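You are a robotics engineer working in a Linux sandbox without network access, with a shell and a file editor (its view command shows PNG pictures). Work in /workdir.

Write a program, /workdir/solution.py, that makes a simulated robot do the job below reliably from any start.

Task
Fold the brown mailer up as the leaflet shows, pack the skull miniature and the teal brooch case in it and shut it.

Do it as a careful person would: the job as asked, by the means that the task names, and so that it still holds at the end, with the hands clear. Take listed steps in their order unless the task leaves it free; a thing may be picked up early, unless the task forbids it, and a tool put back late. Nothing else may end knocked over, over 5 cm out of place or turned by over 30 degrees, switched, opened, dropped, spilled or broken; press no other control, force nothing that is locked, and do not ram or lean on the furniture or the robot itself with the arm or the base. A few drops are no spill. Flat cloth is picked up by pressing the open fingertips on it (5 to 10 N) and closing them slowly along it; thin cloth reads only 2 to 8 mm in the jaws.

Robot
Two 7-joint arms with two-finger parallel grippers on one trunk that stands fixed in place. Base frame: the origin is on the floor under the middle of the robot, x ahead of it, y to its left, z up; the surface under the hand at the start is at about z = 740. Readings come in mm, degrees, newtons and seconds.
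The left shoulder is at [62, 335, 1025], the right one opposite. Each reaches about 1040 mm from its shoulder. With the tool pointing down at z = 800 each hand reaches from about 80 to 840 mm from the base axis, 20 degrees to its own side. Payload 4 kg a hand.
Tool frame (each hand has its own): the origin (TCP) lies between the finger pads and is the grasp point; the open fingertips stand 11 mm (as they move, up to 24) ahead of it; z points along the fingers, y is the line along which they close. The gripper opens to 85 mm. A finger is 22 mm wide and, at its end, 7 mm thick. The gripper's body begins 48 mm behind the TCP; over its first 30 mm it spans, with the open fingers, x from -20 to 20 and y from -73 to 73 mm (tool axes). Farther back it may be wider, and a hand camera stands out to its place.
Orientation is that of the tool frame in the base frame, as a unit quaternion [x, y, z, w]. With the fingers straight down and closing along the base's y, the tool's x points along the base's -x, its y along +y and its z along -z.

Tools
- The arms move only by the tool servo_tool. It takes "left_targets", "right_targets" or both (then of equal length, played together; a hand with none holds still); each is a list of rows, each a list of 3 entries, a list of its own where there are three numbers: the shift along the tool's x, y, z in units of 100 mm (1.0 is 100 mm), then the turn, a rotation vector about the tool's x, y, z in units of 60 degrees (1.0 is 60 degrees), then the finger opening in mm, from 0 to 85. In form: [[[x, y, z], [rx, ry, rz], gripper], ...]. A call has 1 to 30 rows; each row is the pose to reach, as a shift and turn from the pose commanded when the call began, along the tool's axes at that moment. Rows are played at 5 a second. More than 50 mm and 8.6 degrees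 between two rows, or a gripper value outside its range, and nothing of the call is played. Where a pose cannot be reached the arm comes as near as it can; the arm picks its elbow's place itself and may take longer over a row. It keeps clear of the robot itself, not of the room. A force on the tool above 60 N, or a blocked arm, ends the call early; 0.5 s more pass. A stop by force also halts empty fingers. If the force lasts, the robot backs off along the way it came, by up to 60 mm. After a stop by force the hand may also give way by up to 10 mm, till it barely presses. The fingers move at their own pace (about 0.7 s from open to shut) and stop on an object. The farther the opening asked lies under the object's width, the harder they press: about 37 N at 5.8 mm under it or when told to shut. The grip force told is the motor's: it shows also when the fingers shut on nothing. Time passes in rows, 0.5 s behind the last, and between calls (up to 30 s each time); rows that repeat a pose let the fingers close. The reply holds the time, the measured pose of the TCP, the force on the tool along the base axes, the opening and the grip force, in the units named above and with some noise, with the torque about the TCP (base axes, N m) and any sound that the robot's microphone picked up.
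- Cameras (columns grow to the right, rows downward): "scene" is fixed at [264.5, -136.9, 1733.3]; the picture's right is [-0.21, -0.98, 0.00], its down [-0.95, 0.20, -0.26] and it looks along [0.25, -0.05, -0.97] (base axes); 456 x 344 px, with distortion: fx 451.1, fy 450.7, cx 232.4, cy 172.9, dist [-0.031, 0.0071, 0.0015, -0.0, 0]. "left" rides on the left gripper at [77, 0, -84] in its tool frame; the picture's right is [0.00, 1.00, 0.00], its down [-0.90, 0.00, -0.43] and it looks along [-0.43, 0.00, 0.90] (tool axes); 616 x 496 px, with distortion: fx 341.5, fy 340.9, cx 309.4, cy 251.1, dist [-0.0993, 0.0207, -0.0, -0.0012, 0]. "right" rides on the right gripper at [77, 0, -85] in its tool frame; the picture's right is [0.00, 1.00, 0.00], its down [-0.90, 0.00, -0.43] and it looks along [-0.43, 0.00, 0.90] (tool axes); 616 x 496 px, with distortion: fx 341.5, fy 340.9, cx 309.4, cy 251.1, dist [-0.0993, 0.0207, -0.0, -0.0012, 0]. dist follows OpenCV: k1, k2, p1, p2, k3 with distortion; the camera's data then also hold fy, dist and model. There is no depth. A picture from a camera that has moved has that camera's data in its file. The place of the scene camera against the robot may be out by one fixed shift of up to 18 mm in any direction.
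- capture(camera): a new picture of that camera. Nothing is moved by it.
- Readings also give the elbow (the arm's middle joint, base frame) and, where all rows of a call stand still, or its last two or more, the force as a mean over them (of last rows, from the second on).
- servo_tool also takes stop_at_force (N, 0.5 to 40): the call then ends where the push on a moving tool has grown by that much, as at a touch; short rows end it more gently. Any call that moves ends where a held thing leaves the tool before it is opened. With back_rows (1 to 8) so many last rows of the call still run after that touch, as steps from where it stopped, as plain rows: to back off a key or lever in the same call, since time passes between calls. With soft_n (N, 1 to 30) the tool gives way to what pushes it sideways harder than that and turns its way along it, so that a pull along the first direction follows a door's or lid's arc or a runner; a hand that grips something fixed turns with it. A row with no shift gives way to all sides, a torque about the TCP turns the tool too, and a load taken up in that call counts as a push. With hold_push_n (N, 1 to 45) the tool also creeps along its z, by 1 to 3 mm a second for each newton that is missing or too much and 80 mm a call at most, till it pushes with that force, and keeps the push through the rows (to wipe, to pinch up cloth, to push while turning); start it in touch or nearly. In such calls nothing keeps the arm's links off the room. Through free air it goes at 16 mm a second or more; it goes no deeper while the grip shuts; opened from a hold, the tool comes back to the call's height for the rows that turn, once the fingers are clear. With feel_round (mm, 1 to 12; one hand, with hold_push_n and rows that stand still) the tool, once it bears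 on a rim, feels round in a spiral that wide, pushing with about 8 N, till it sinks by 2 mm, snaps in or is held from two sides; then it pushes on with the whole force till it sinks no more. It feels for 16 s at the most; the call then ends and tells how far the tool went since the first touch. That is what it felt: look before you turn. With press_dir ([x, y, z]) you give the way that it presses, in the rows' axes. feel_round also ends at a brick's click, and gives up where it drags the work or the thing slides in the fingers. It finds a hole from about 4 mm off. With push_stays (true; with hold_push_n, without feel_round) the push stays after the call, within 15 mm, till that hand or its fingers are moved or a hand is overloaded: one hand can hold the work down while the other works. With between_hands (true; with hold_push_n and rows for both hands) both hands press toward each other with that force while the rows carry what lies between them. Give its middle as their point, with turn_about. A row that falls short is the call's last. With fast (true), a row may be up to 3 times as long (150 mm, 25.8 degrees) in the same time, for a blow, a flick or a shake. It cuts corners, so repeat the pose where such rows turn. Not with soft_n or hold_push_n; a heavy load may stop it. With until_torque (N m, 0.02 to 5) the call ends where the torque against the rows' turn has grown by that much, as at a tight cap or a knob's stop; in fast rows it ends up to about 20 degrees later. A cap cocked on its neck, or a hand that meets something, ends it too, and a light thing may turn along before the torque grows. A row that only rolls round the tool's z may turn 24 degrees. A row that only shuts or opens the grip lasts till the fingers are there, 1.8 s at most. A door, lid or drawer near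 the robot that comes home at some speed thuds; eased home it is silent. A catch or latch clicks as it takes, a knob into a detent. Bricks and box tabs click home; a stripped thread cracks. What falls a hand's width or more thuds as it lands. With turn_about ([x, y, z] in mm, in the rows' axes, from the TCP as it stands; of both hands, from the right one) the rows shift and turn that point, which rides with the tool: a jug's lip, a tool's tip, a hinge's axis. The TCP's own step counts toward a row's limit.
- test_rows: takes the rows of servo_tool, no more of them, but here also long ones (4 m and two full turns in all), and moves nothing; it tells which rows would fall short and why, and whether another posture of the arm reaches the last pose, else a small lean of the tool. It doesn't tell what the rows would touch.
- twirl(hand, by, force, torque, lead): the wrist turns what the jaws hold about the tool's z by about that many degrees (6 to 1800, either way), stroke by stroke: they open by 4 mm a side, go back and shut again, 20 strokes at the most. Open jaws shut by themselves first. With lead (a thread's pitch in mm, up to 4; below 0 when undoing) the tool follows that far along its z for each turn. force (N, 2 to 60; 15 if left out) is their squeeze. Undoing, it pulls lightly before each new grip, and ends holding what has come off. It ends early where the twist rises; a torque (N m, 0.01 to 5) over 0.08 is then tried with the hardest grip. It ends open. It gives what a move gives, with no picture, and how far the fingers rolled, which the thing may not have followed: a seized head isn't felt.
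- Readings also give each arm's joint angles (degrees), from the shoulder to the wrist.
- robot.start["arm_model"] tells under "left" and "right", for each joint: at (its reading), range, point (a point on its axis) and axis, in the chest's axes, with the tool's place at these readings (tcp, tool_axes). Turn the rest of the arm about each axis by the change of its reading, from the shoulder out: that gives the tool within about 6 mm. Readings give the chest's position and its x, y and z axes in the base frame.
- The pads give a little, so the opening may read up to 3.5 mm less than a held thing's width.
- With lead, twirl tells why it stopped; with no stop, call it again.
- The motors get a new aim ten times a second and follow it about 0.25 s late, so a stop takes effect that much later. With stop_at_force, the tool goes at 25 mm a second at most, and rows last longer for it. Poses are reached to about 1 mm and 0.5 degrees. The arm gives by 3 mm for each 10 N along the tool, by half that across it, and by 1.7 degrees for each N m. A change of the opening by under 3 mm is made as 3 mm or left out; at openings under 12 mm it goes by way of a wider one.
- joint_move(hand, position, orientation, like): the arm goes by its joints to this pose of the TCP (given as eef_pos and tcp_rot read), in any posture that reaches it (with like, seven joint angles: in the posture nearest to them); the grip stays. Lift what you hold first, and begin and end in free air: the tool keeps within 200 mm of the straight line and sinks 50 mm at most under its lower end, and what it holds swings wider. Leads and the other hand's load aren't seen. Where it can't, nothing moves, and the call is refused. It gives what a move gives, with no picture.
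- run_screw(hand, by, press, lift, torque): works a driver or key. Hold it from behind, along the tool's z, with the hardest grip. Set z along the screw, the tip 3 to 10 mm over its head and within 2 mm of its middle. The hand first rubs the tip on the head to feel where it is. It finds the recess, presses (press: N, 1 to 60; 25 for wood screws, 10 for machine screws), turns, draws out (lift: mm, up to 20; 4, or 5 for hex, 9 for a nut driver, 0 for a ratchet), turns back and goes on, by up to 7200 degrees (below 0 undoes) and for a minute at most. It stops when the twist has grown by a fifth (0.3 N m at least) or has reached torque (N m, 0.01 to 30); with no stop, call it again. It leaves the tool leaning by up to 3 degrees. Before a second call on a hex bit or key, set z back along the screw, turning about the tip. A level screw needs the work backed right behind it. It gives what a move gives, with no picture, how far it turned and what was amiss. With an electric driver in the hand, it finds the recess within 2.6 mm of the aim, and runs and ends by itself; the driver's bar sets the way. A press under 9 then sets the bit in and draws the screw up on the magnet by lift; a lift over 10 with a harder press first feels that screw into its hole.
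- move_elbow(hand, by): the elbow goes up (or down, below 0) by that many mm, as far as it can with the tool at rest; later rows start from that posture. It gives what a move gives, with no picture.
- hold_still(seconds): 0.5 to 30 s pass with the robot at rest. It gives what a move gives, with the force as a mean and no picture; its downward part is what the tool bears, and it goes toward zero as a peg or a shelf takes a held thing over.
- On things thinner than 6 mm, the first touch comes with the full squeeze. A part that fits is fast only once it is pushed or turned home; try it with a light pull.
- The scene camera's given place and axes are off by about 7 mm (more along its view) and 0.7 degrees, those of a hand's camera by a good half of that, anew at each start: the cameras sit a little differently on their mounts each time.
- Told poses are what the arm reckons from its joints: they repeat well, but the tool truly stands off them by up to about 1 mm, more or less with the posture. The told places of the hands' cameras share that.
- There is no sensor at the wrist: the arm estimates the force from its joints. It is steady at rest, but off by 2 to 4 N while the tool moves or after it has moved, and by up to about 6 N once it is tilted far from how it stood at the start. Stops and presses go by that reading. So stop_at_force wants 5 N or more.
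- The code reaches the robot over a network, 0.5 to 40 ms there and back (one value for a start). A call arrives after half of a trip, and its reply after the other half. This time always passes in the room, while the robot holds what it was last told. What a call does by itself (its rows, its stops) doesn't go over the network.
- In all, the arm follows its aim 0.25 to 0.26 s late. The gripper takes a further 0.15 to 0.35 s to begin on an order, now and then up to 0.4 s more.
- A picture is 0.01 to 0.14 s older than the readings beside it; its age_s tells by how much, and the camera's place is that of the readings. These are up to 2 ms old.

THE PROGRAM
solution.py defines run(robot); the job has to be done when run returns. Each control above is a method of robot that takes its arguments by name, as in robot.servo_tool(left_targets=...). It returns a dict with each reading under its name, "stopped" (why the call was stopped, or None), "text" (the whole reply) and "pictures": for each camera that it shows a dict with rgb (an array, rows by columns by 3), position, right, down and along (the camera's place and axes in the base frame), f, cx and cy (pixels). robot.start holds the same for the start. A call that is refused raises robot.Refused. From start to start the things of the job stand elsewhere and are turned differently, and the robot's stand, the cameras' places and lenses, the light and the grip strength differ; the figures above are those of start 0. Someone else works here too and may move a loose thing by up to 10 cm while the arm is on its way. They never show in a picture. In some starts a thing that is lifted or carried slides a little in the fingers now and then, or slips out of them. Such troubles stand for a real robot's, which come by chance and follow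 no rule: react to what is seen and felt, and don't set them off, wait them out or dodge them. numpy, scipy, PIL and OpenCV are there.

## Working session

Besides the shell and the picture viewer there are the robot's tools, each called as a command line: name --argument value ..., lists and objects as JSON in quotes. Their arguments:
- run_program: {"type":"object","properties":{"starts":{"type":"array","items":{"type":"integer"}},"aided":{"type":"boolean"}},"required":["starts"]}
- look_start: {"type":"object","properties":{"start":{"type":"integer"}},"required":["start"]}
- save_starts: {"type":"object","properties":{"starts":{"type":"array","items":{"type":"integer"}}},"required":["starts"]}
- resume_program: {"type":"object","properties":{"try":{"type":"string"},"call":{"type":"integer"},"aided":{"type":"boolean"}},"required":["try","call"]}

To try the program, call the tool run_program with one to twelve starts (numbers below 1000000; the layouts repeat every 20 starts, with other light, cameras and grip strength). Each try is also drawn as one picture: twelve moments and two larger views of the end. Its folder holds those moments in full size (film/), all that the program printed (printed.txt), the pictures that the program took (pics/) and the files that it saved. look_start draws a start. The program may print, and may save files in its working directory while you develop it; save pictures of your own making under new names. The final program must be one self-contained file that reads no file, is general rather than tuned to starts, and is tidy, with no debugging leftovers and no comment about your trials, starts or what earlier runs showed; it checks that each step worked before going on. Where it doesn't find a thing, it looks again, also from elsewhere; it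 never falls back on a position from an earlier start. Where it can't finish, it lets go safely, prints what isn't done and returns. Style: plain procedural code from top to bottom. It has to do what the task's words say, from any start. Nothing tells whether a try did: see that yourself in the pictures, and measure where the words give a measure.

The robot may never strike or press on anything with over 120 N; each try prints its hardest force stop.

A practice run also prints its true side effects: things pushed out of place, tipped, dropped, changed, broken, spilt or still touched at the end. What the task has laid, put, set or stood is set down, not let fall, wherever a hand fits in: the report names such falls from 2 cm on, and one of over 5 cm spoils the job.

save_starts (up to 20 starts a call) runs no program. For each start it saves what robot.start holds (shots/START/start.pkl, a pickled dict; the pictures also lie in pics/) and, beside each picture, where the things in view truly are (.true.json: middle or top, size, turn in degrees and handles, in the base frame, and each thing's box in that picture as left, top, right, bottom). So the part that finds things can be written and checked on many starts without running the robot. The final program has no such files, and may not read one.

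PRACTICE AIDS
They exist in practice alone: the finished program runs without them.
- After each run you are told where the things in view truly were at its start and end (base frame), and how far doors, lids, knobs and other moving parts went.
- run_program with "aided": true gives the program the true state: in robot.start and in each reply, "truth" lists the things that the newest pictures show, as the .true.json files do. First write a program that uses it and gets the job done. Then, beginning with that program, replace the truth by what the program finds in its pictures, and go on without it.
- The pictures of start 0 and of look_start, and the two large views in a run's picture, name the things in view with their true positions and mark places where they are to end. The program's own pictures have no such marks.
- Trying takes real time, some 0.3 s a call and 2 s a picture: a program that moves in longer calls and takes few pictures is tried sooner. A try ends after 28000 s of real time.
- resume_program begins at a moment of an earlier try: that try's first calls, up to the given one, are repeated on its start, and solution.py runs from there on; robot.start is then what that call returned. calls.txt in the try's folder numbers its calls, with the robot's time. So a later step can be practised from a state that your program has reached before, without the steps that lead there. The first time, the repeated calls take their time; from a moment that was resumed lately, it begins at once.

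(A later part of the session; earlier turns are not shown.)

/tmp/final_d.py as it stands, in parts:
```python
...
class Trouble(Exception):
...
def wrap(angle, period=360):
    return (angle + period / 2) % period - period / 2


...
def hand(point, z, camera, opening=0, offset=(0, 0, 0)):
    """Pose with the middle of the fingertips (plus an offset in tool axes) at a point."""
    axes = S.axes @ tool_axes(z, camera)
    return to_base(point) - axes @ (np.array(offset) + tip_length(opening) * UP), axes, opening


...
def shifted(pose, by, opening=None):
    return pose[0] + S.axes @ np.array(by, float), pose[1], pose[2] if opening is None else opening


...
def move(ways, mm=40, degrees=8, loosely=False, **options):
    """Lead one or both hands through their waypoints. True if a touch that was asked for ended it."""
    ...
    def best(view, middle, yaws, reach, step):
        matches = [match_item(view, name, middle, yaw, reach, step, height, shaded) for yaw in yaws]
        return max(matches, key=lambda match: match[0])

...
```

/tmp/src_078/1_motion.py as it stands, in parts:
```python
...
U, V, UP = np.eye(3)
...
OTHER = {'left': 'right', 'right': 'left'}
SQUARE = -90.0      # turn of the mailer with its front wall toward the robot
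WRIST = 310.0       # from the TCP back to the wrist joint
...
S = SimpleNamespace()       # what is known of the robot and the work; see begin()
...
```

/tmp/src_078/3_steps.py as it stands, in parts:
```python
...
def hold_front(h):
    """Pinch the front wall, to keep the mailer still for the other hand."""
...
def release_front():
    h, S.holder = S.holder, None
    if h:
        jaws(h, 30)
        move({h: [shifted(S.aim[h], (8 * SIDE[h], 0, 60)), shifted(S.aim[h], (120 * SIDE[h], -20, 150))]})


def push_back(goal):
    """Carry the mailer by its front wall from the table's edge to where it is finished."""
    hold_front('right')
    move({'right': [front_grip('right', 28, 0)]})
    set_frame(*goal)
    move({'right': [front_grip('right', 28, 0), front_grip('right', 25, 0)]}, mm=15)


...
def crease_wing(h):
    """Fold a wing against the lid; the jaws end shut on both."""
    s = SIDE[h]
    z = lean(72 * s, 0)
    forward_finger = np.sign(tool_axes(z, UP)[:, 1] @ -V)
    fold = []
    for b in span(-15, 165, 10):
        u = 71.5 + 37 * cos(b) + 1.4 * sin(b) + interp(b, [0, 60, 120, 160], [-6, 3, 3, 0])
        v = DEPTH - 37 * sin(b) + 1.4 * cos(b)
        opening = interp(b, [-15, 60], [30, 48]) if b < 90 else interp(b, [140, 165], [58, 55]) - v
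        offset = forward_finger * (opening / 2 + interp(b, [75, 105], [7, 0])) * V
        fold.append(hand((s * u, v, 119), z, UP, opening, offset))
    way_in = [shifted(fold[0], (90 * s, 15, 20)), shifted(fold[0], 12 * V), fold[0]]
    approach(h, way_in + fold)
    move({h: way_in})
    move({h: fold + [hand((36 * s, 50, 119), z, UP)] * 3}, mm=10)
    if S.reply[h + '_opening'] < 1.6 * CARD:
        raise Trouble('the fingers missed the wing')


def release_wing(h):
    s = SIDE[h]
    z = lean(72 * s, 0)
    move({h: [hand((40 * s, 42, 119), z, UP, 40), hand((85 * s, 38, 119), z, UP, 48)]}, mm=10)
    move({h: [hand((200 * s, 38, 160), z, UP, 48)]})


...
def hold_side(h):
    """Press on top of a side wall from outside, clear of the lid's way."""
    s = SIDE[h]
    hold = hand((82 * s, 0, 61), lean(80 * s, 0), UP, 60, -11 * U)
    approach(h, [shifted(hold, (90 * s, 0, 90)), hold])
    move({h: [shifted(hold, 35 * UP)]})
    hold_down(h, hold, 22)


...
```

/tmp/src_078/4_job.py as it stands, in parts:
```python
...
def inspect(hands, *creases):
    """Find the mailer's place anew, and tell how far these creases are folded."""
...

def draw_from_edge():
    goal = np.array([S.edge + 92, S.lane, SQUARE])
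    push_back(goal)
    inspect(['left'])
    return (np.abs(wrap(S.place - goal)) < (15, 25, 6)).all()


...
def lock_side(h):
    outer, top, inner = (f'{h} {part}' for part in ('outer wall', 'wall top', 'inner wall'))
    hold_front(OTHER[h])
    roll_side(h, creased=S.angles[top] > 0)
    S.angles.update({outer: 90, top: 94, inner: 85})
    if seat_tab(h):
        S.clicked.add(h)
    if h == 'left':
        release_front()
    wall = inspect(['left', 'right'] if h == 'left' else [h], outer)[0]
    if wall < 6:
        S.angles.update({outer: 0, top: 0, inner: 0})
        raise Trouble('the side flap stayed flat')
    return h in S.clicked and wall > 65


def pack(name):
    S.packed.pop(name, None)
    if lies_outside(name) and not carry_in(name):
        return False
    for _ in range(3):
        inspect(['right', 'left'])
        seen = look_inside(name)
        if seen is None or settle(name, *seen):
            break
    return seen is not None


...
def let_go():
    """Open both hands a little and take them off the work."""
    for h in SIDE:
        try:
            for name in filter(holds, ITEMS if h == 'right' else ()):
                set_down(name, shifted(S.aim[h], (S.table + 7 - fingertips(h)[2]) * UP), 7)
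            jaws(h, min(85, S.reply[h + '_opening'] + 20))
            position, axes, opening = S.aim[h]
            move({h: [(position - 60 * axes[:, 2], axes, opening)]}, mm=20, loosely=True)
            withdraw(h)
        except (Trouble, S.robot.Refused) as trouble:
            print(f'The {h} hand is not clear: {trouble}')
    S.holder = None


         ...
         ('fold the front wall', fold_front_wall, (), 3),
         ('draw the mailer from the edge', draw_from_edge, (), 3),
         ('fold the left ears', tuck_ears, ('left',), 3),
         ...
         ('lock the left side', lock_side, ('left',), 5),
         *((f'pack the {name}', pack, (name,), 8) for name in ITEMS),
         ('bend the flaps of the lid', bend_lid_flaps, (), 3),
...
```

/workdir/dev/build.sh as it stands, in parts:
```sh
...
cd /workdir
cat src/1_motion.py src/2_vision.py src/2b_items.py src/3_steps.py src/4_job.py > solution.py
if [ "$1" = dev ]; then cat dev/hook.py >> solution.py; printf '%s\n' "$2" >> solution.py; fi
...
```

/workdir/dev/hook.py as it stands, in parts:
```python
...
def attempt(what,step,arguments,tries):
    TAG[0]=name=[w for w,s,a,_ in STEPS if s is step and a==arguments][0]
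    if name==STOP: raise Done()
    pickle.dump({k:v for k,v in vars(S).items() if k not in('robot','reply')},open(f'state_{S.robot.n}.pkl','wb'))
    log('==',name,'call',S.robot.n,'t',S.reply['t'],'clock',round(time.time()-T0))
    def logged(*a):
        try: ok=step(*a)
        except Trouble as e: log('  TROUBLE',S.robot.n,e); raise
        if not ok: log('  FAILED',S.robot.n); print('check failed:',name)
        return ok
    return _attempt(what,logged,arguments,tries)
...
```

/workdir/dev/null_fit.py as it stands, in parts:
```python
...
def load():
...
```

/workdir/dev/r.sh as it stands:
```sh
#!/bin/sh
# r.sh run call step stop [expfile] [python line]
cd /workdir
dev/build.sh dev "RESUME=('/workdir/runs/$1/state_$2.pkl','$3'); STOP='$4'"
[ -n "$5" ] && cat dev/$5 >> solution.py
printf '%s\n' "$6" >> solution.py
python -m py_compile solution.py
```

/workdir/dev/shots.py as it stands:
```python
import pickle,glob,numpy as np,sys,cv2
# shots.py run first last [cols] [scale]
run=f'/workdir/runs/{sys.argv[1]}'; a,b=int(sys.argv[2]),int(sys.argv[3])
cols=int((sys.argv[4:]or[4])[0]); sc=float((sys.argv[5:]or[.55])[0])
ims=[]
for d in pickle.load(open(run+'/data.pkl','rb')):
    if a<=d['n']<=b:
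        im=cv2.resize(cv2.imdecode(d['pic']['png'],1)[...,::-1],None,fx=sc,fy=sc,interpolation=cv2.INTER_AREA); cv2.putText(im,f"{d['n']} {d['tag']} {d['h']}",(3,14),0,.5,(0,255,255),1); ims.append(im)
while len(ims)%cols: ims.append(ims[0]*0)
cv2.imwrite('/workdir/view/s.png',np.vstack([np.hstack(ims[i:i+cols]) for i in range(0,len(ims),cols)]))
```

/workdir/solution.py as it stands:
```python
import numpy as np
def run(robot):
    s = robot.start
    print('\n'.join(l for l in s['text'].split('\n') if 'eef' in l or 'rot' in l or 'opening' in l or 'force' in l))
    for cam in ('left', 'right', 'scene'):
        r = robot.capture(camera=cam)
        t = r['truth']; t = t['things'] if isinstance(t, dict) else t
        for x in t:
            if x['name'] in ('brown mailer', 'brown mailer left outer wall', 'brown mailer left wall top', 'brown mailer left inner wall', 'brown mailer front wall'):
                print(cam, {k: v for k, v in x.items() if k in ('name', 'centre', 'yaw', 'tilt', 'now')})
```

```bash
cd /workdir && python - <<'EOF'
import re
def sub(f,a,b):
    s=open(f).read(); assert s.count(a)==1,(f,a,s.count(a)); open(f,'w').write(s.replace(a,b))
f='src/3_steps.py'
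sub(f,"shifted(fold[0], (90 * s, 15, 20))","shifted(fold[0], (50 * s, 15, 20))")
sub(f,"hand((200 * s, 38, 160), z, UP, 48)","hand((140 * s, 38, 150), z, UP, 48)")
sub(f,"shifted(hold, (90 * s, 0, 90))","shifted(hold, (50 * s, 0, 70))")
sub(f,'"""Carry the mailer by its front wall from the table\'s edge to where it is finished."""','"""Carry the mailer to this place by its front wall."""')
f='src/4_job.py'
sub(f,'''def draw_from_edge():
    goal = np.array([S.edge + 92, S.lane, SQUARE])
    push_back(goal)
    inspect(['left'])
    return (np.abs(wrap(S.place - goal)) < (15, 25, 6)).all()
''','''def set_straight():
    """Carry the mailer to where both hands have room for it, unless it stands there."""
    goal, slack = np.array([S.edge + 92, S.lane, SQUARE]), (15, 20, 6)
    if (np.abs(wrap(S.place - goal)) > slack).any():
        carry_mailer(goal)
        inspect(['left'])
    return (np.abs(wrap(S.place - goal)) <= slack).all()
''')
sub('src/3_steps.py','def push_back(goal):','def carry_mailer(goal):')
sub(f,'''('outer wall', 'wall top', 'inner wall'))
    hold_front(OTHER[h])''','''('outer wall', 'wall top', 'inner wall'))
    set_straight()
    hold_front(OTHER[h])''')
sub(f,'''def pack(name):
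''','''def pack(name):
    release_front()
''')
sub(f,"('draw the mailer from the edge', draw_from_edge, (), 3)","('draw the mailer from the edge', set_straight, (), 3)")
sub(f,'''         *((f'pack the {name}',''','''         ('set the mailer straight', set_straight, (), 3),
         *((f'pack the {name}',''')
sub(f,'''            position, axes, opening = S.aim[h]
            move({h: [(position - 60 * axes[:, 2], axes, opening)]}, mm=20, loosely=True)
''','''            position, axes, opening = S.aim[h]
            position = position - 60 * axes[:, 2]
            position[1] = max(position[1], S.lane - 520 + WRIST * axes[1, 2])       # the wrist stays off the wall
            move({h: [(position, axes, opening)]}, mm=20, loosely=True)
''')
EOF
sed -i "s/TAG\[0\]=name=\[w for w,s,a,_ in STEPS if s is step and a==arguments\]\[0\]/TAG[0]=name=what/" dev/hook.py; grep -n "TAG\[0\]=" dev/hook.py; ls runs/082_start54302/*.pkl; cat dev/build.sh
```

```text
39:    TAG[0]=name=what
runs/082_start54302/calls.pkl
runs/082_start54302/data.pkl
runs/082_start54302/state_0.pkl
runs/082_start54302/state_112.pkl
runs/082_start54302/state_120.pkl
runs/082_start54302/state_132.pkl
runs/082_start54302/state_156.pkl
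runs/082_start54302/state_162.pkl
runs/082_start54302/state_177.pkl
runs/082_start54302/state_201.pkl
runs/082_start54302/state_24.pkl
runs/082_start54302/state_46.pkl
runs/082_start54302/state_89.pkl
#!/bin/sh
# build.sh final | dev ["python line"]
cd /workdir
cat src/1_motion.py src/2_vision.py src/2b_items.py src/3_steps.py src/4_job.py > solution.py
if [ "$1" = dev ]; then cat dev/hook.py >> solution.py; printf '%s\n' "$2" >> solution.py; fi
python -m py_compile solution.py
```

```bash
cd /workdir && dev/r.sh 082_start54302 201 'set the mailer straight' 'none' '' "AFTER='carry_mailer(S.place+(18,-45,-8)); release_front(); inspect([\"left\"])'" && tail -3 solution.py
```

```text
    log('end t',S.reply['t'],'clock',round(time.time()-T0)); dump()
RESUME=('/workdir/runs/082_start54302/state_201.pkl','set the mailer straight'); STOP='none'
AFTER='carry_mailer(S.place+(18,-45,-8)); release_front(); inspect(["left"])'
```

resume_program --try "082_start54302" --call 201 --aided true

```text
start 54302: the program ran to its end; ended at 637 s after 129 calls; force stops 0; side effects: none; picture: runs/088_start54302/film.png
truly, at the start (base frame, mm): brown mailer middle [530.0, 126.0, 741.0], turned -93.0 degrees; skull miniature middle [478.0, -167.0, 748.0], turned -86.0 degrees; brown mailer inside top [534.0, 125.0, 743.0], turned -93.0 degrees; teal brooch case middle [535.0, -253.0, 748.0], turned -50.0 degrees; brown mailer left outer wall middle [537.0, 238.0, 741.0], turned to -0.0 degrees (shut 90.0, open 0.0); brown mailer left front ear middle [457.0, 233.0, 741.0], turned to -0.0 degrees (shut 90.0, open 0.0); brown mailer front wall middle [450.0, 130.0, 741.0], turned to 0.0 degrees (shut 90.0, open 0.0); brown mailer left wall top middle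 [539.0, 270.0, 741.0], turned to -0.0 degrees (shut 90.0, open 0.0); brown mailer left back ear middle [615.0, 223.0, 741.0], turned to 0.0 degrees (shut 90.0, open 0.0); brown mailer left inner wall middle [541.0, 302.0, 741.0], turned to -0.0 degrees (shut 90.0, open 0.0); brown mailer back wall middle [611.0, 121.0, 741.0], turned to -0.0 degrees (shut 90.0, open 0.0); brown mailer right front ear middle [445.0, 28.0, 741.0], turned to -0.0 degrees (shut 90.0, open 0.0); brown mailer right outer wall middle [524.0, 13.0, 741.0], turned to -0.0 degrees (shut 90.0, open 0.0); brown mailer left lid wing middle [695.0, 209.0, 741.0], turned to 0.0 degrees (shut 90.0, open 0.0); brown mailer right back ear middle [603.0, 19.0, 741.0], turned to 0.0 degrees (shut 90.0, open 0.0); brown mailer lid middle [689.0, 116.0, 741.0], turned to -0.0 degrees (shut 90.0, open 0.0)
truly, at the end (base frame, mm): brown mailer left wall top middle [513.0, 162.0, 799.0], turned to 92.5 degrees (shut 90.0, open 0.0); brown mailer right wall top middle [507.0, 2.0, 800.0], turned to 89.6 degrees (shut 90.0, open 0.0); brown mailer left lid wing middle [514.0, 151.0, 776.0], turned to 98.4 degrees (shut 90.0, open 0.0); brown mailer left outer wall middle [514.0, 165.0, 771.0], turned to 89.5 degrees (shut 90.0, open 0.0); brown mailer right lid wing middle [508.0, 15.0, 777.0], turned to 103.3 degrees (shut 90.0, open 0.0); brown mailer right outer wall middle [506.0, -2.0, 771.0], turned to 89.5 degrees (shut 90.0, open 0.0); brown mailer left inner wall middle [513.0, 158.0, 771.0], turned to 86.7 degrees (shut 90.0, open 0.0); brown mailer right inner wall middle [507.0, 6.0, 771.0], turned to 89.7 degrees (shut 90.0, open 0.0); brown mailer lid middle [510.0, 82.0, 797.0], turned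 to 91.4 degrees (shut 90.0, open 0.0); brown mailer back wall middle [561.0, 80.0, 771.0], turned to 91.2 degrees (shut 90.0, open 0.0); brown mailer tuck flap middle [461.0, 84.0, 769.0], turned to 88.1 degrees (shut 90.0, open 0.0); brown mailer front wall middle [458.0, 84.0, 770.0], turned to 89.2 degrees (shut 90.0, open 0.0); press platen middle [598.0, 405.0, 761.0], turned 0.0 degrees; leaflet middle [783.0, -247.0, 873.0], turned -90.0 degrees; yellow painting block middle [500.0, 590.0, 749.0], turned -90.0 degrees
truly, parts that move: brown mailer left outer wall turns from 90 (shut) to 0 (open) degrees: -0 at the start, -0 to 90.2 on the way, 89.5 at the end; brown mailer left front ear turns from 90 (shut) to 0 (open) degrees: -0 at the start, -66.8 to 171.1 on the way, 89.4 at the end; brown mailer front wall turns from 90 (shut) to 0 (open) degrees: 0 at the start, 0 to 157.6 on the way, 89.2 at the end; brown mailer left wall top turns from 90 (shut) to 0 (open) degrees: -0 at the start, -0 to 98.9 on the way, 92.5 at the end; brown mailer left back ear turns from 90 (shut) to 0 (open) degrees: 0 at the start, -78.4 to 163.7 on the way, 89.5 at the end; brown mailer left inner wall turns from 90 (shut) to 0 (open) degrees: -0 at the start, -0 to 109.6 on the way, 86.7 at the end; brown mailer back wall turns from 90 (shut) to 0 (open) degrees: -0 at the start, -0 to 163.6 on the way, 91.2 at the end; brown mailer right front ear turns from 90 (shut) to 0 (open) degrees: -0 at the start, -55.4 to 172 on the way, 89.4 at the end
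The mailer is folded, packed and shut.
```

```bash
cd /workdir; cat runs/088_start54302/log.txt; python dev/shots.py 088_start54302 0 200 5 0.45
```

```text
    9 [529.9  33.9 -98.3] [ 0.9 -1.1 -0.3] [131, 123] 
== set the mailer straight call 9 t 429.6 clock 950
    16 [510.   79.8 -90. ] [ 0.  -0.2  0. ] [75, 76] 
== pack the teal brooch case call 16 t 437.9 clock 964
      22 skull 260 1.49 1.49 [ 481. -345.   30.] [ 0. -0. -1.]
      22 teal  260 1.56 1.44 [ 534.4 -252.1   39. ] [-0.6  0.9 -1. ]
    23 [510.6  79.8 -90.2] [ 1.6 -0.2 -0.2] [117, 119] 
      26 teal  30 1.52 [ 533.9 -253.1   40. ] [-1.1 -0.1  0. ]
      28 teal  30 1.26 [ 532.7 -253.3   41. ] [-2.3 -0.3  1. ]
      picked 32 True 44.9
      in hand 35 [-1.   0.5 20.1] tilt 12 yaw -90.0
    43 [510.3  80.1 -90.2] [ 1.3  0.1 -0.2] [250, 250] 
      45 teal  55 1.68 [513.8 106.6   0. ] [-1.2 -0.4  0. ]
      lies 45 [-27.   6.  10.] seen [-26.5   3.4] yaw 0.0
== pack the skull miniature call 45 t 475.6 clock 1020
      49 skull 260 1.37 1.48 [ 481. -345.   30.] [ 0. -0. -1.]
    50 [510.4  79.7 -90.2] [ 1.4 -0.3 -0.2] [130, 125] 
      53 skull 30 1.59 [ 480.4 -344.8   30. ] [-0.6  0.2 -1. ]
      55 skull 30 0.92 [ 479.8 -344.3   31. ] [-1.2  0.7  0. ]
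      picked 59 True 50.2
      in hand 62 [-1.6  0.3 20.1] tilt 12 yaw -90.0
    69 [510.2  80.2 -90.2] [ 1.2  0.2 -0.2] [239, 242] 
      71 skull 55 1.71 [514.2  47.2  90. ] [0.2 0.2 0. ]
      lies 71 [33.  5. 10.] seen [33.   4.1] yaw 0.0
    80 [510.2  80.2 -90.2] [ 1.2  0.2 -0.2] [241, 241] 
      82 skull 55 1.64 [515.8  56.5  87. ] [-0.2  0.5 -1. ]
      lies 82 [24.  7. 10.] seen [23.7  5.7] yaw -2.0
== bend the flaps of the lid call 82 t 519.6 clock 1091
    107 [509.7  81.9 -92.2] [ 0.7 -0.1 -0.2] [266, 268] L=-2/-1 TF=46/49
== shut the lid call 107 t 584.0 clock 1222
    114 [509.7  81.6 -92.2] [ 0.7 -0.4 -0.2] [113, 127] 
    129 [510.7  81.6 -92.5] [ 0.7 -0.4 -0.5] [251, 247] L=90/91 TF=86/88
end t 637.4 clock 1303
```

View /workdir/view/s.png

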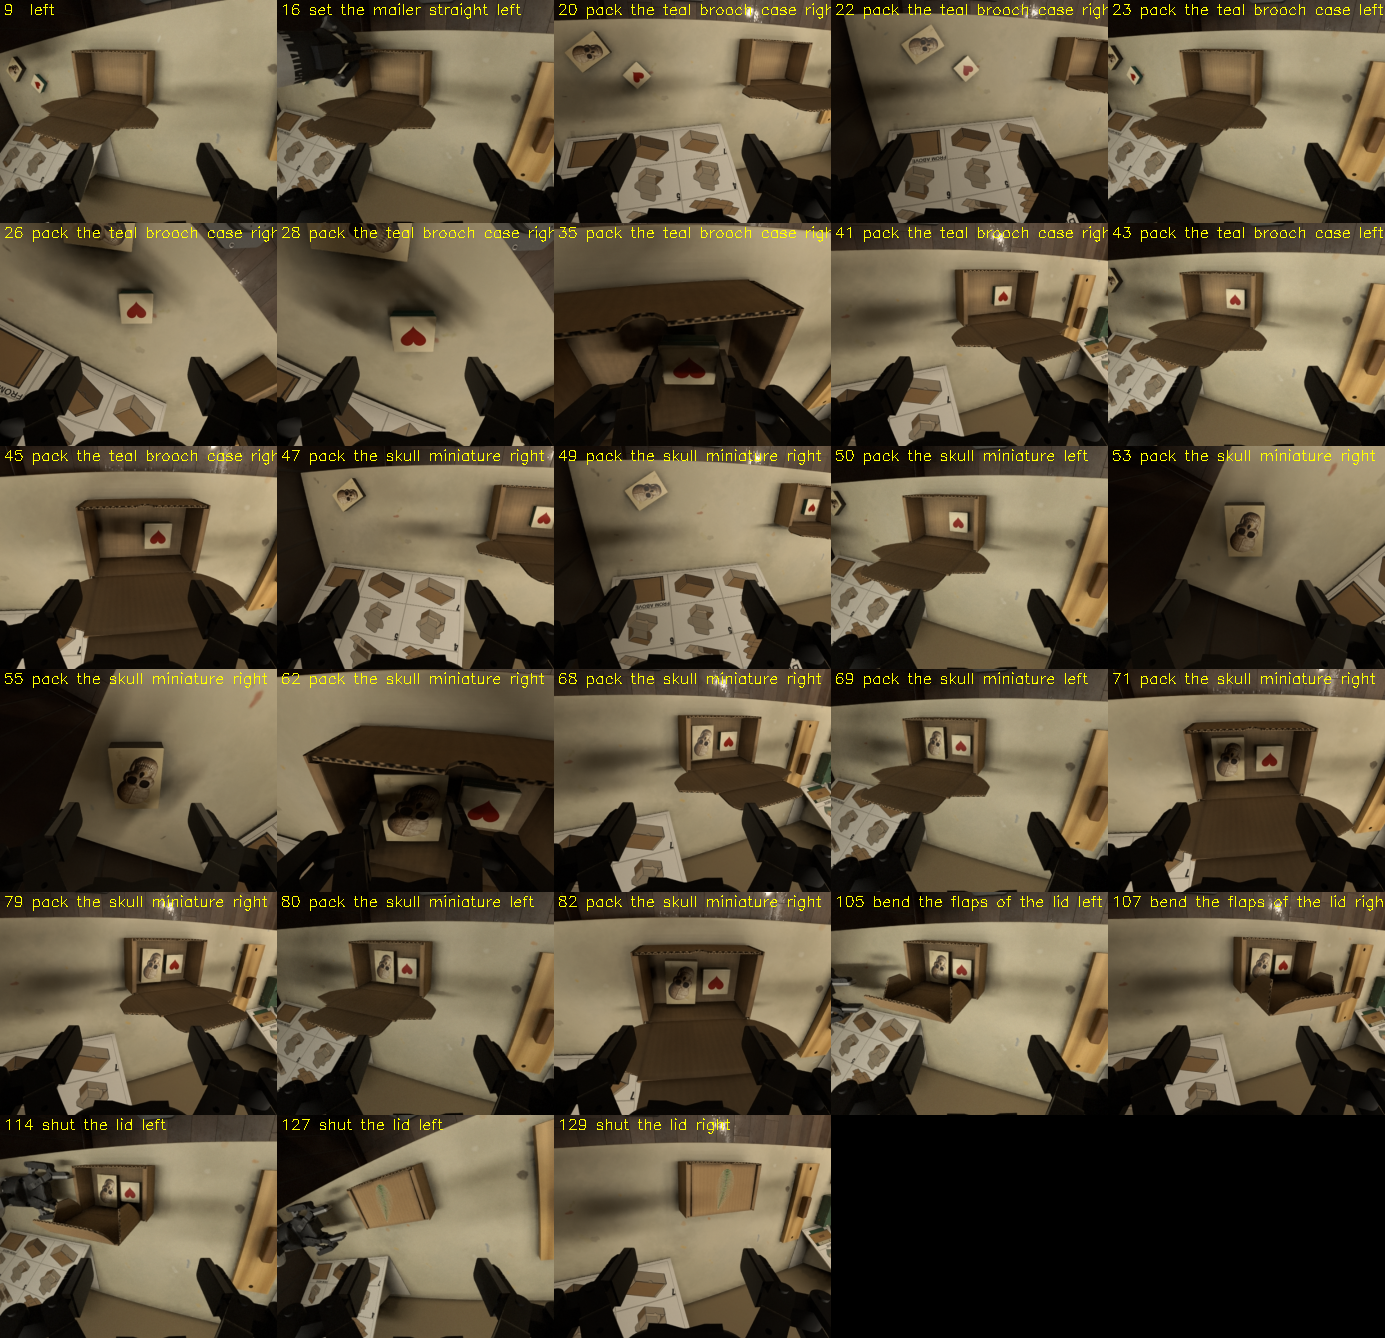

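```bash
cd /workdir && grep -h " L=-\?[0-9]/" runs/07[0-8]*/log.txt | head -12; cat > dev/exp_drift.py <<'EOF'
def knock(by):
    carry_mailer(S.place+by); release_front(); inspect(['left']); return True
_i=[w for w,*_ in STEPS]
STEPS.insert(_i.index('pack the teal brooch case'),('knock 3',knock,((5,-45,-3),),1))
STEPS.insert(_i.index('lock the left side'),('knock 2',knock,((0,-42,0),),1))
STEPS.insert(_i.index('lock the right side'),('knock 1',knock,((5,35,7),),1))
EOF
dev/r.sh 082_start54302 162 'knock 1' 'none' exp_drift.py ""
```

```text
    108 [509.7  19.2 -90.4] [ 0.7  0.2 -0.4] [180, 180] L=-2/-1 TF=46/48
    352 [512.5 -29.9 -92.3] [ 0.5  2.1 -0.3] [199, 201] L=-2/-1 TF=48/49
    319 [509.   21.5 -90.9] [ 1.  -0.5  0.1] [223, 224] L=-2/-1 TF=46/48
    297 [514.1  81.7 -90.7] [ 1.1 -0.3  0.3] [235, 233] L=0/-1 TF=48/49
    308 [510.2  66.  -92.2] [ 1.2  1.  -0.2] [243, 240] L=0/-1 TF=48/48
    308 [509.9  67.6 -91.5] [-0.1 -1.4  0.5] [167, 169] L=-2/-1 TF=46/48
    290 [512.2  64.2 -91.3] [ 1.2  1.2 -0.3] [219, 220] L=-2/-1 TF=46/49
    326 [501.4  79.4 -92.5] [ 0.4  1.4 -0.5] [222, 221] L=-2/-1 TF=44/48
    298 [512.1  71.4 -91.5] [1.1 1.4 0.5] [204, 187] L=-4/-1 TF=52/50
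    301 [512.8  68.9 -91.3] [ 1.8  0.9 -0.3] [236, 235] L=-2/-1 TF=46/48
    310 [511.9  26.1 -89.6] [-0.1  1.1  0.4] [178, 180] L=-4/-1 TF=48/46
```

resume_program --try "082_start54302" --call 162 --aided true

```text
start 54302: the program ran to its end; ended at 678 s after 194 calls; force stops 0; side effects: none; picture: runs/089_start54302/film.png
truly, at the start (base frame, mm): brown mailer middle [530.0, 126.0, 741.0], turned -93.0 degrees; skull miniature middle [478.0, -167.0, 748.0], turned -86.0 degrees; brown mailer inside top [534.0, 125.0, 743.0], turned -93.0 degrees; teal brooch case middle [535.0, -253.0, 748.0], turned -50.0 degrees; brown mailer left outer wall middle [537.0, 238.0, 741.0], turned to -0.0 degrees (shut 90.0, open 0.0); brown mailer left front ear middle [457.0, 233.0, 741.0], turned to -0.0 degrees (shut 90.0, open 0.0); brown mailer front wall middle [450.0, 130.0, 741.0], turned to 0.0 degrees (shut 90.0, open 0.0); brown mailer left wall top middle [539.0, 270.0, 741.0], turned to -0.0 degrees (shut 90.0, open 0.0); brown mailer left back ear middle [615.0, 223.0, 741.0], turned to 0.0 degrees (shut 90.0, open 0.0); brown mailer left inner wall middle [541.0, 302.0, 741.0], turned to -0.0 degrees (shut 90.0, open 0.0); brown mailer back wall middle [611.0, 121.0, 741.0], turned to -0.0 degrees (shut 90.0, open 0.0); brown mailer right front ear middle [445.0, 28.0, 741.0], turned to -0.0 degrees (shut 90.0, open 0.0); brown mailer right outer wall middle [524.0, 13.0, 741.0], turned to -0.0 degrees (shut 90.0, open 0.0); brown mailer left lid wing middle [695.0, 209.0, 741.0], turned to 0.0 degrees (shut 90.0, open 0.0); brown mailer right back ear middle [603.0, 19.0, 741.0], turned to 0.0 degrees (shut 90.0, open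 0.0); brown mailer lid middle [689.0, 116.0, 741.0], turned to -0.0 degrees (shut 90.0, open 0.0)
truly, at the end (base frame, mm): brown mailer left wall top middle [526.0, 119.0, 799.0], turned to 92.1 degrees (shut 90.0, open 0.0); brown mailer right wall top middle [511.0, -41.0, 800.0], turned to 89.8 degrees (shut 90.0, open 0.0); brown mailer left lid wing middle [526.0, 108.0, 776.0], turned to 98.9 degrees (shut 90.0, open 0.0); brown mailer left outer wall middle [526.0, 122.0, 771.0], turned to 89.5 degrees (shut 90.0, open 0.0); brown mailer right lid wing middle [513.0, -28.0, 777.0], turned to 103.3 degrees (shut 90.0, open 0.0); brown mailer right outer wall middle [511.0, -44.0, 771.0], turned to 89.5 degrees (shut 90.0, open 0.0); brown mailer left inner wall middle [525.0, 115.0, 771.0], turned to 87.1 degrees (shut 90.0, open 0.0); brown mailer right inner wall middle [512.0, -37.0, 771.0], turned to 89.5 degrees (shut 90.0, open 0.0); brown mailer lid middle [519.0, 39.0, 797.0], turned to 91.4 degrees (shut 90.0, open 0.0); brown mailer back wall middle [569.0, 35.0, 771.0], turned to 91.2 degrees (shut 90.0, open 0.0); brown mailer tuck flap middle [470.0, 44.0, 769.0], turned to 88.2 degrees (shut 90.0, open 0.0); brown mailer front wall middle [467.0, 44.0, 770.0], turned to 89.2 degrees (shut 90.0, open 0.0); press platen middle [598.0, 405.0, 761.0], turned 0.0 degrees; leaflet middle [783.0, -247.0, 873.0], turned -90.0 degrees
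truly, parts that move: brown mailer left outer wall turns from 90 (shut) to 0 (open) degrees: -0 at the start, -0 to 90.2 on the way, 89.5 at the end; brown mailer left front ear turns from 90 (shut) to 0 (open) degrees: -0 at the start, -66.8 to 171.1 on the way, 89.4 at the end; brown mailer front wall turns from 90 (shut) to 0 (open) degrees: 0 at the start, 0 to 157.6 on the way, 89.2 at the end; brown mailer left wall top turns from 90 (shut) to 0 (open) degrees: -0 at the start, -0 to 99.2 on the way, 92.1 at the end; brown mailer left back ear turns from 90 (shut) to 0 (open) degrees: 0 at the start, -78.4 to 163.7 on the way, 89.5 at the end; brown mailer left inner wall turns from 90 (shut) to 0 (open) degrees: -0 at the start, -0 to 108.8 on the way, 87.1 at the end; brown mailer back wall turns from 90 (shut) to 0 (open) degrees: -0 at the start, -0 to 163.6 on the way, 91.2 at the end; brown mailer right front ear turns from 90 (shut) to 0 (open) degrees: -0 at the start, -55.4 to 172 on the way, 89.4 at the end
The mailer is folded, packed and shut.
```

```bash
cd /workdir; grep -v "^      " runs/089_start54302/log.txt; python - <<'EOF'
import pickle,numpy as np
from scipy.spatial.transform import Rotation as R
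for run in ('089_start54302','082_start54302'):
    C=pickle.load(open(f'/workdir/runs/{run}/calls.pkl','rb')); best={}
    for n,tag,name,kw,r in C:
        w=np.array(r['right_eef_pos'])-310*R.from_quat(r['right_tcp_rot']).as_matrix()[:,2]
        b=best.setdefault(tag,[0,0]); b[0]=min(b[0],round(w[1])); b[1]=min(b[1],r['right_elbow'][1])
    print(run,best)
EOF
```

```text
== knock 1 call 0 t 335.0 clock 659
    11 [515.8 114.4 -83.2] [ 0.8  0.4 -0.2] [140, 140] 
== lock the right side call 11 t 353.5 clock 690
    18 [510.   79.5 -90. ] [0.  0.5 0. ] [91, 91] 
  ! 31 ['heard: click']
    38 [510.   79.5 -90. ] [0.  0.5 0. ] [74, 71] ROW=90/nan
== knock 2 call 38 t 403.6 clock 843
    49 [511.3  37.2 -89.8] [1.3 0.2 0.2] [141, 140] 
== lock the left side call 49 t 422.3 clock 872
    56 [510.   81.3 -90. ] [0.  0.3 0. ] [97, 96] 
  ! 64 ['heard: click']
    75 [510.6  80.7 -90.3] [ 0.6 -0.3 -0.3] [255, 260] LOW=90/90
== set the mailer straight call 75 t 469.6 clock 1011
== knock 3 call 75 t 469.6 clock 1011
    84 [516.9  34.9 -93.5] [ 0.9 -1.1 -0.5] [119, 119] 
== pack the teal brooch case call 84 t 484.0 clock 1032
    90 [516.6  35.1 -93.5] [ 0.6 -0.9 -0.5] [121, 121] 
    109 [516.4  35.2 -93.5] [ 0.4 -0.8 -0.5] [245, 245] 
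== pack the skull miniature call 111 t 517.2 clock 1076
    116 [516.6  35.  -93.5] [ 0.6 -1.  -0.5] [122, 124] 
    135 [516.5  35.  -93.6] [ 0.5 -1.  -0.6] [236, 242] 
    146 [516.5  35.1 -93.7] [ 0.5 -0.9 -0.7] [258, 262] 
== bend the flaps of the lid call 148 t 562.4 clock 1141
    173 [518.6  37.5 -95.2] [ 0.6 -0.5 -0.2] [232, 238] L=-4/-1 TF=50/48
== shut the lid call 173 t 627.2 clock 1265
    180 [518.8  38.2 -95.2] [ 0.8 -0.8 -0.2] [113, 122] 
    194 [519.2  38.5 -95.2] [ 1.2 -0.5 -0.2] [251, 251] L=90/91 TF=86/88
end t 678.0 clock 1363
089_start54302 {'knock 1': [-171, -234.0], 'lock the right side': [-395, -305.9], 'knock 2': [-203, -246.9], 'lock the left side': [-168, -228.1], 'knock 3': [-201, -250.0], 'pack the teal brooch case': [-371, -256.2], 'pack the skull miniature': [-296, -189.9], 'bend the flaps of the lid': [-439, -312.2], 'shut the lid': [-415, -316.0]}
082_start54302 {'find the mailer': [-254, -349.0], 'make room for the mailer': [-294, -353.1], 'fold the back wall': [-211, -395.1], 'fold the front wall': [-210, -423.9], 'draw the mailer from the edge': [-55, -188.1], 'fold the left ears': [-39, -113.0], 'fold the right ears': [-371, -263.1], 'stand the back wall upright': [-353, -302.0], 'lock the right side': [-396, -312.9], 'lock the left side': [-170, -230.1], 'pack the teal brooch case': [-372, -257.0]}
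```

```bash
cd /workdir && dev/build.sh final && cp solution.py /tmp/final_e.py && rm -rf /tmp/src_090 && cp -r src /tmp/src_090 && awk 'length>120' solution.py | wc -l && wc -l solution.py && diff /tmp/final_d.py solution.py; python -m pyflakes solution.py 2>&1 | head; ls runs | grep -E "start(6[1-9]|7[0-9]|8[0-9])[0-9]{3}$"
```

```text
0
1456 solution.py
810,811c810,811
< def push_back(goal):
<     """Carry the mailer by its front wall from the table's edge to where it is finished."""
---
> def carry_mailer(goal):
>     """Carry the mailer to this place by its front wall."""
936c936
<     way_in = [shifted(fold[0], (90 * s, 15, 20)), shifted(fold[0], 12 * V), fold[0]]
---
>     way_in = [shifted(fold[0], (50 * s, 15, 20)), shifted(fold[0], 12 * V), fold[0]]
948c948
<     move({h: [hand((200 * s, 38, 160), z, UP, 48)]})
---
>     move({h: [hand((140 * s, 38, 150), z, UP, 48)]})
970c970
<     approach(h, [shifted(hold, (90 * s, 0, 90)), hold])
---
>     approach(h, [shifted(hold, (50 * s, 0, 70)), hold])
1298,1302c1298,1304
< def draw_from_edge():
<     goal = np.array([S.edge + 92, S.lane, SQUARE])
<     push_back(goal)
<     inspect(['left'])
<     return (np.abs(wrap(S.place - goal)) < (15, 25, 6)).all()
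---
> def set_straight():
>     """Carry the mailer to where both hands have room for it, unless it stands there."""
>     goal, slack = np.array([S.edge + 92, S.lane, SQUARE]), (15, 20, 6)
>     if (np.abs(wrap(S.place - goal)) > slack).any():
>         carry_mailer(goal)
>         inspect(['left'])
>     return (np.abs(wrap(S.place - goal)) <= slack).all()
1324a1327
>     set_straight()
1339a1343
>     release_front()
1381c1385,1387
<             move({h: [(position - 60 * axes[:, 2], axes, opening)]}, mm=20, loosely=True)
---
>             position = position - 60 * axes[:, 2]
>             position[1] = max(position[1], S.lane - 520 + WRIST * axes[1, 2])       # the wrist stays off the wall
>             move({h: [(position, axes, opening)]}, mm=20, loosely=True)
1431c1437
<          ('draw the mailer from the edge', draw_from_edge, (), 3),
---
>          ('draw the mailer from the edge', set_straight, (), 3),
1436a1443
>          ('set the mailer straight', set_straight, (), 3),
python3.13: No module named pyflakes
```

run_program --starts '[61102,62207,63309,64414,65501,66605,67716,68803,69910,71018,72100,73213]'

```text
start 61102: the program ran to its end; ended at 610 s after 309 calls; force stops 0; side effects: none; picture: runs/090_start61102/film.png
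truly, at the start (base frame, mm): brown mailer middle [530.0, 126.0, 741.0], turned -93.0 degrees; skull miniature middle [478.0, -167.0, 748.0], turned -86.0 degrees; brown mailer inside top [534.0, 125.0, 743.0], turned -93.0 degrees; teal brooch case middle [535.0, -253.0, 748.0], turned -50.0 degrees; brown mailer left outer wall middle [537.0, 238.0, 741.0], turned to -0.0 degrees (shut 90.0, open 0.0); brown mailer left front ear middle [457.0, 233.0, 741.0], turned to -0.0 degrees (shut 90.0, open 0.0); brown mailer front wall middle [450.0, 130.0, 741.0], turned to 0.0 degrees (shut 90.0, open 0.0); brown mailer left wall top middle [539.0, 270.0, 741.0], turned to -0.0 degrees (shut 90.0, open 0.0); brown mailer left back ear middle [615.0, 223.0, 741.0], turned to 0.0 degrees (shut 90.0, open 0.0); brown mailer back wall middle [611.0, 121.0, 741.0], turned to -0.0 degrees (shut 90.0, open 0.0); brown mailer left inner wall middle [541.0, 302.0, 741.0], turned to -0.0 degrees (shut 90.0, open 0.0); brown mailer right inner wall middle [520.0, -50.0, 741.0], turned to -0.0 degrees (shut 90.0, open 0.0); brown mailer right front ear middle [445.0, 28.0, 741.0], turned to -0.0 degrees (shut 90.0, open 0.0); brown mailer right outer wall middle [524.0, 13.0, 741.0], turned to -0.0 degrees (shut 90.0, open 0.0); brown mailer right wall top middle [522.0, -19.0, 741.0], turned to -0.0 degrees (shut 90.0, open 0.0); brown mailer left lid wing middle [695.0, 209.0, 741.0], turned to 0.0 degrees (shut 90.0, open 0.0)
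truly, at the end (base frame, mm): brown mailer left wall top middle [512.0, 163.0, 799.0], turned to 93.0 degrees (shut 90.0, open 0.0); brown mailer right wall top middle [508.0, 3.0, 799.0], turned to 90.7 degrees (shut 90.0, open 0.0); brown mailer left lid wing middle [513.0, 152.0, 776.0], turned to 98.3 degrees (shut 90.0, open 0.0); brown mailer left outer wall middle [512.0, 166.0, 771.0], turned to 89.5 degrees (shut 90.0, open 0.0); brown mailer right lid wing middle [509.0, 16.0, 777.0], turned to 103.3 degrees (shut 90.0, open 0.0); brown mailer left inner wall middle [512.0, 159.0, 771.0], turned to 86.3 degrees (shut 90.0, open 0.0); brown mailer right outer wall middle [508.0, -1.0, 771.0], turned to 89.5 degrees (shut 90.0, open 0.0); brown mailer right inner wall middle [508.0, 6.0, 771.0], turned to 88.6 degrees (shut 90.0, open 0.0); brown mailer lid middle [510.0, 83.0, 797.0], turned to 91.4 degrees (shut 90.0, open 0.0); brown mailer back wall middle [561.0, 82.0, 771.0], turned to 91.3 degrees (shut 90.0, open 0.0); brown mailer tuck flap middle [461.0, 84.0, 769.0], turned to 88.2 degrees (shut 90.0, open 0.0); brown mailer front wall middle [458.0, 84.0, 770.0], turned to 89.2 degrees (shut 90.0, open 0.0); press platen middle [598.0, 405.0, 761.0], turned 0.0 degrees; leaflet middle [783.0, -247.0, 873.0], turned -90.0 degrees; yellow painting block middle [500.0, 590.0, 749.0], turned -90.0 degrees
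truly, parts that move: brown mailer left outer wall turns from 90 (shut) to 0 (open) degrees: -0 at the start, -0 to 90.3 on the way, 89.5 at the end; brown mailer left front ear turns from 90 (shut) to 0 (open) degrees: -0 at the start, -64.7 to 171.7 on the way, 89.4 at the end; brown mailer front wall turns from 90 (shut) to 0 (open) degrees: 0 at the start, 0 to 156.9 on the way, 89.2 at the end; brown mailer left wall top turns from 90 (shut) to 0 (open) degrees: -0 at the start, -0 to 99.2 on the way, 93 at the end; brown mailer left back ear turns from 90 (shut) to 0 (open) degrees: 0 at the start, -78.4 to 163.2 on the way, 89.5 at the end; brown mailer back wall turns from 90 (shut) to 0 (open) degrees: -0 at the start, -0 to 163.7 on the way, 91.3 at the end; brown mailer left inner wall turns from 90 (shut) to 0 (open) degrees: -0 at the start, -0 to 109.4 on the way, 86.3 at the end; brown mailer right inner wall turns from 90 (shut) to 0 (open) degrees: -0 at the start, -0 to 100.5 on the way, 88.6 at the end
The mailer is folded, packed and shut.

start 62207: the program ran to its end; ended at 611 s after 313 calls; force stops 0; side effects: none; picture: runs/090_start62207/film.png
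truly, at the start (base frame, mm): brown mailer middle [597.0, 99.0, 741.0], turned -94.0 degrees; skull miniature middle [571.0, -261.0, 748.0], turned 143.0 degrees; brown mailer inside top [601.0, 99.0, 743.0], turned -94.0 degrees; teal brooch case middle [553.0, -165.0, 748.0], turned 123.0 degrees; brown mailer left front ear middle [525.0, 207.0, 741.0], turned to -0.0 degrees (shut 90.0, open 0.0); brown mailer front wall middle [517.0, 105.0, 741.0], turned to 0.0 degrees (shut 90.0, open 0.0); brown mailer left outer wall middle [604.0, 212.0, 741.0], turned to -0.0 degrees (shut 90.0, open 0.0); brown mailer left wall top middle [607.0, 244.0, 741.0], turned to -0.0 degrees (shut 90.0, open 0.0); brown mailer left inner wall middle [609.0, 275.0, 741.0], turned to -0.0 degrees (shut 90.0, open 0.0); brown mailer right front ear middle [511.0, 3.0, 741.0], turned to -0.0 degrees (shut 90.0, open 0.0); brown mailer left back ear middle [683.0, 196.0, 741.0], turned to 0.0 degrees (shut 90.0, open 0.0); brown mailer back wall middle [677.0, 94.0, 741.0], turned to -0.0 degrees (shut 90.0, open 0.0); brown mailer right outer wall middle [589.0, -13.0, 741.0], turned to -0.0 degrees (shut 90.0, open 0.0); brown mailer right wall top middle [587.0, -45.0, 741.0], turned to -0.0 degrees (shut 90.0, open 0.0); brown mailer right back ear middle [668.0, -8.0, 741.0], turned to 0.0 degrees (shut 90.0, open 0.0); press platen middle [598.0, 405.0, 761.0], turned 0.0 degrees
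truly, at the end (base frame, mm): brown mailer left wall top middle [514.0, 162.0, 799.0], turned to 91.4 degrees (shut 90.0, open 0.0); brown mailer right wall top middle [511.0, 2.0, 799.0], turned to 93.1 degrees (shut 90.0, open 0.0); brown mailer left lid wing middle [515.0, 151.0, 776.0], turned to 97.5 degrees (shut 90.0, open 0.0); brown mailer left outer wall middle [514.0, 165.0, 771.0], turned to 89.5 degrees (shut 90.0, open 0.0); brown mailer right lid wing middle [512.0, 15.0, 777.0], turned to 103.3 degrees (shut 90.0, open 0.0); brown mailer left inner wall middle [514.0, 158.0, 771.0], turned to 87.9 degrees (shut 90.0, open 0.0); brown mailer right outer wall middle [511.0, -2.0, 771.0], turned to 89.5 degrees (shut 90.0, open 0.0); brown mailer right inner wall middle [511.0, 5.0, 771.0], turned to 86.2 degrees (shut 90.0, open 0.0); brown mailer lid middle [513.0, 82.0, 797.0], turned to 91.4 degrees (shut 90.0, open 0.0); brown mailer back wall middle [564.0, 81.0, 771.0], turned to 91.2 degrees (shut 90.0, open 0.0); brown mailer tuck flap middle [464.0, 83.0, 770.0], turned to 88.1 degrees (shut 90.0, open 0.0); brown mailer front wall middle [461.0, 83.0, 770.0], turned to 89.2 degrees (shut 90.0, open 0.0); press platen middle [598.0, 405.0, 761.0], turned 0.0 degrees; leaflet middle [770.0, -257.0, 873.0], turned -97.0 degrees; yellow painting block middle [500.0, 590.0, 749.0], turned -90.0 degrees
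truly, parts that move: brown mailer left front ear turns from 90 (shut) to 0 (open) degrees: -0 at the start, -66.4 to 171.6 on the way, 89.4 at the end; brown mailer front wall turns from 90 (shut) to 0 (open) degrees: 0 at the start, 0 to 157.4 on the way, 89.2 at the end; brown mailer left outer wall turns from 90 (shut) to 0 (open) degrees: -0 at the start, -0 to 90.3 on the way, 89.5 at the end; brown mailer left wall top turns from 90 (shut) to 0 (open) degrees: -0 at the start, -0 to 99.2 on the way, 91.4 at the end; brown mailer left inner wall turns from 90 (shut) to 0 (open) degrees: -0 at the start, -0 to 109.2 on the way, 87.9 at the end; brown mailer right front ear turns from 90 (shut) to 0 (open) degrees: -0 at the start, -55.4 to 172 on the way, 89.4 at the end; brown mailer left back ear turns from 90 (shut) to 0 (open) degrees: 0 at the start, -78.8 to 164.1 on the way, 89.5 at the end; brown mailer back wall turns from 90 (shut) to 0 (open) degrees: -0 at the start, -0 to 164.7 on the way, 91.2 at the end
The mailer is folded, packed and shut.

start 63309: the program ran to its end; ended at 655 s after 336 calls; force stops 0; side effects: none; picture: runs/090_start63309/film.png
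truly, at the start (base frame, mm): brown mailer middle [534.0, 51.0, 741.0], turned -64.0 degrees; skull miniature middle [509.0, -217.0, 748.0], turned -139.0 degrees; brown mailer inside top [538.0, 53.0, 743.0], turned -64.0 degrees; teal brooch case middle [616.0, -231.0, 748.0], turned 44.0 degrees; brown mailer right front ear middle [508.0, -76.0, 741.0], turned to -0.0 degrees (shut 90.0, open 0.0); brown mailer right inner wall middle [611.0, -108.0, 741.0], turned to -0.0 degrees (shut 90.0, open 0.0); brown mailer right wall top middle [597.0, -79.0, 741.0], turned to -0.0 degrees (shut 90.0, open 0.0); brown mailer right outer wall middle [583.0, -50.0, 741.0], turned to -0.0 degrees (shut 90.0, open 0.0); leaflet middle [771.0, -282.0, 873.0], turned -92.0 degrees; brown mailer left wall top middle [471.0, 181.0, 741.0], turned to -0.0 degrees (shut 90.0, open 0.0); brown mailer left inner wall middle [457.0, 210.0, 741.0], turned to -0.0 degrees (shut 90.0, open 0.0); brown mailer left front ear middle [418.0, 109.0, 741.0], turned to -0.0 degrees (shut 90.0, open 0.0); brown mailer left outer wall middle [485.0, 152.0, 741.0], turned to -0.0 degrees (shut 90.0, open 0.0); brown mailer left back ear middle [561.0, 178.0, 741.0], turned to 0.0 degrees (shut 90.0, open 0.0); brown mailer front wall middle [462.0, 16.0, 741.0], turned to 0.0 degrees (shut 90.0, open 0.0); brown mailer right back ear middle [650.0, -7.0, 741.0], turned to 0.0 degrees (shut 90.0, open 0.0)
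truly, at the end (base frame, mm): brown mailer middle [510.0, 83.0, 741.0], turned -92.0 degrees; brown mailer right wall top middle [507.0, 3.0, 800.0], turned to 89.8 degrees (shut 90.0, open 0.0); brown mailer left wall top middle [513.0, 163.0, 799.0], turned to 94.3 degrees (shut 90.0, open 0.0); brown mailer right lid wing middle [508.0, 16.0, 777.0], turned to 103.3 degrees (shut 90.0, open 0.0); brown mailer right outer wall middle [507.0, 0.0, 771.0], turned to 89.5 degrees (shut 90.0, open 0.0); brown mailer left lid wing middle [514.0, 152.0, 777.0], turned to 97.8 degrees (shut 90.0, open 0.0); brown mailer right inner wall middle [507.0, 7.0, 771.0], turned to 89.5 degrees (shut 90.0, open 0.0); brown mailer left outer wall middle [513.0, 167.0, 771.0], turned to 89.5 degrees (shut 90.0, open 0.0); brown mailer left inner wall middle [513.0, 160.0, 771.0], turned to 85.0 degrees (shut 90.0, open 0.0); brown mailer lid middle [511.0, 83.0, 798.0], turned to 90.9 degrees (shut 90.0, open 0.0); brown mailer back wall middle [561.0, 81.0, 771.0], turned to 91.1 degrees (shut 90.0, open 0.0); brown mailer tuck flap middle [461.0, 85.0, 770.0], turned to 88.7 degrees (shut 90.0, open 0.0); brown mailer front wall middle [458.0, 85.0, 770.0], turned to 89.3 degrees (shut 90.0, open 0.0); press platen middle [598.0, 405.0, 761.0], turned 0.0 degrees; leaflet middle [771.0, -282.0, 873.0], turned -92.0 degrees; yellow painting block middle [500.0, 590.0, 749.0], turned -90.0 degrees
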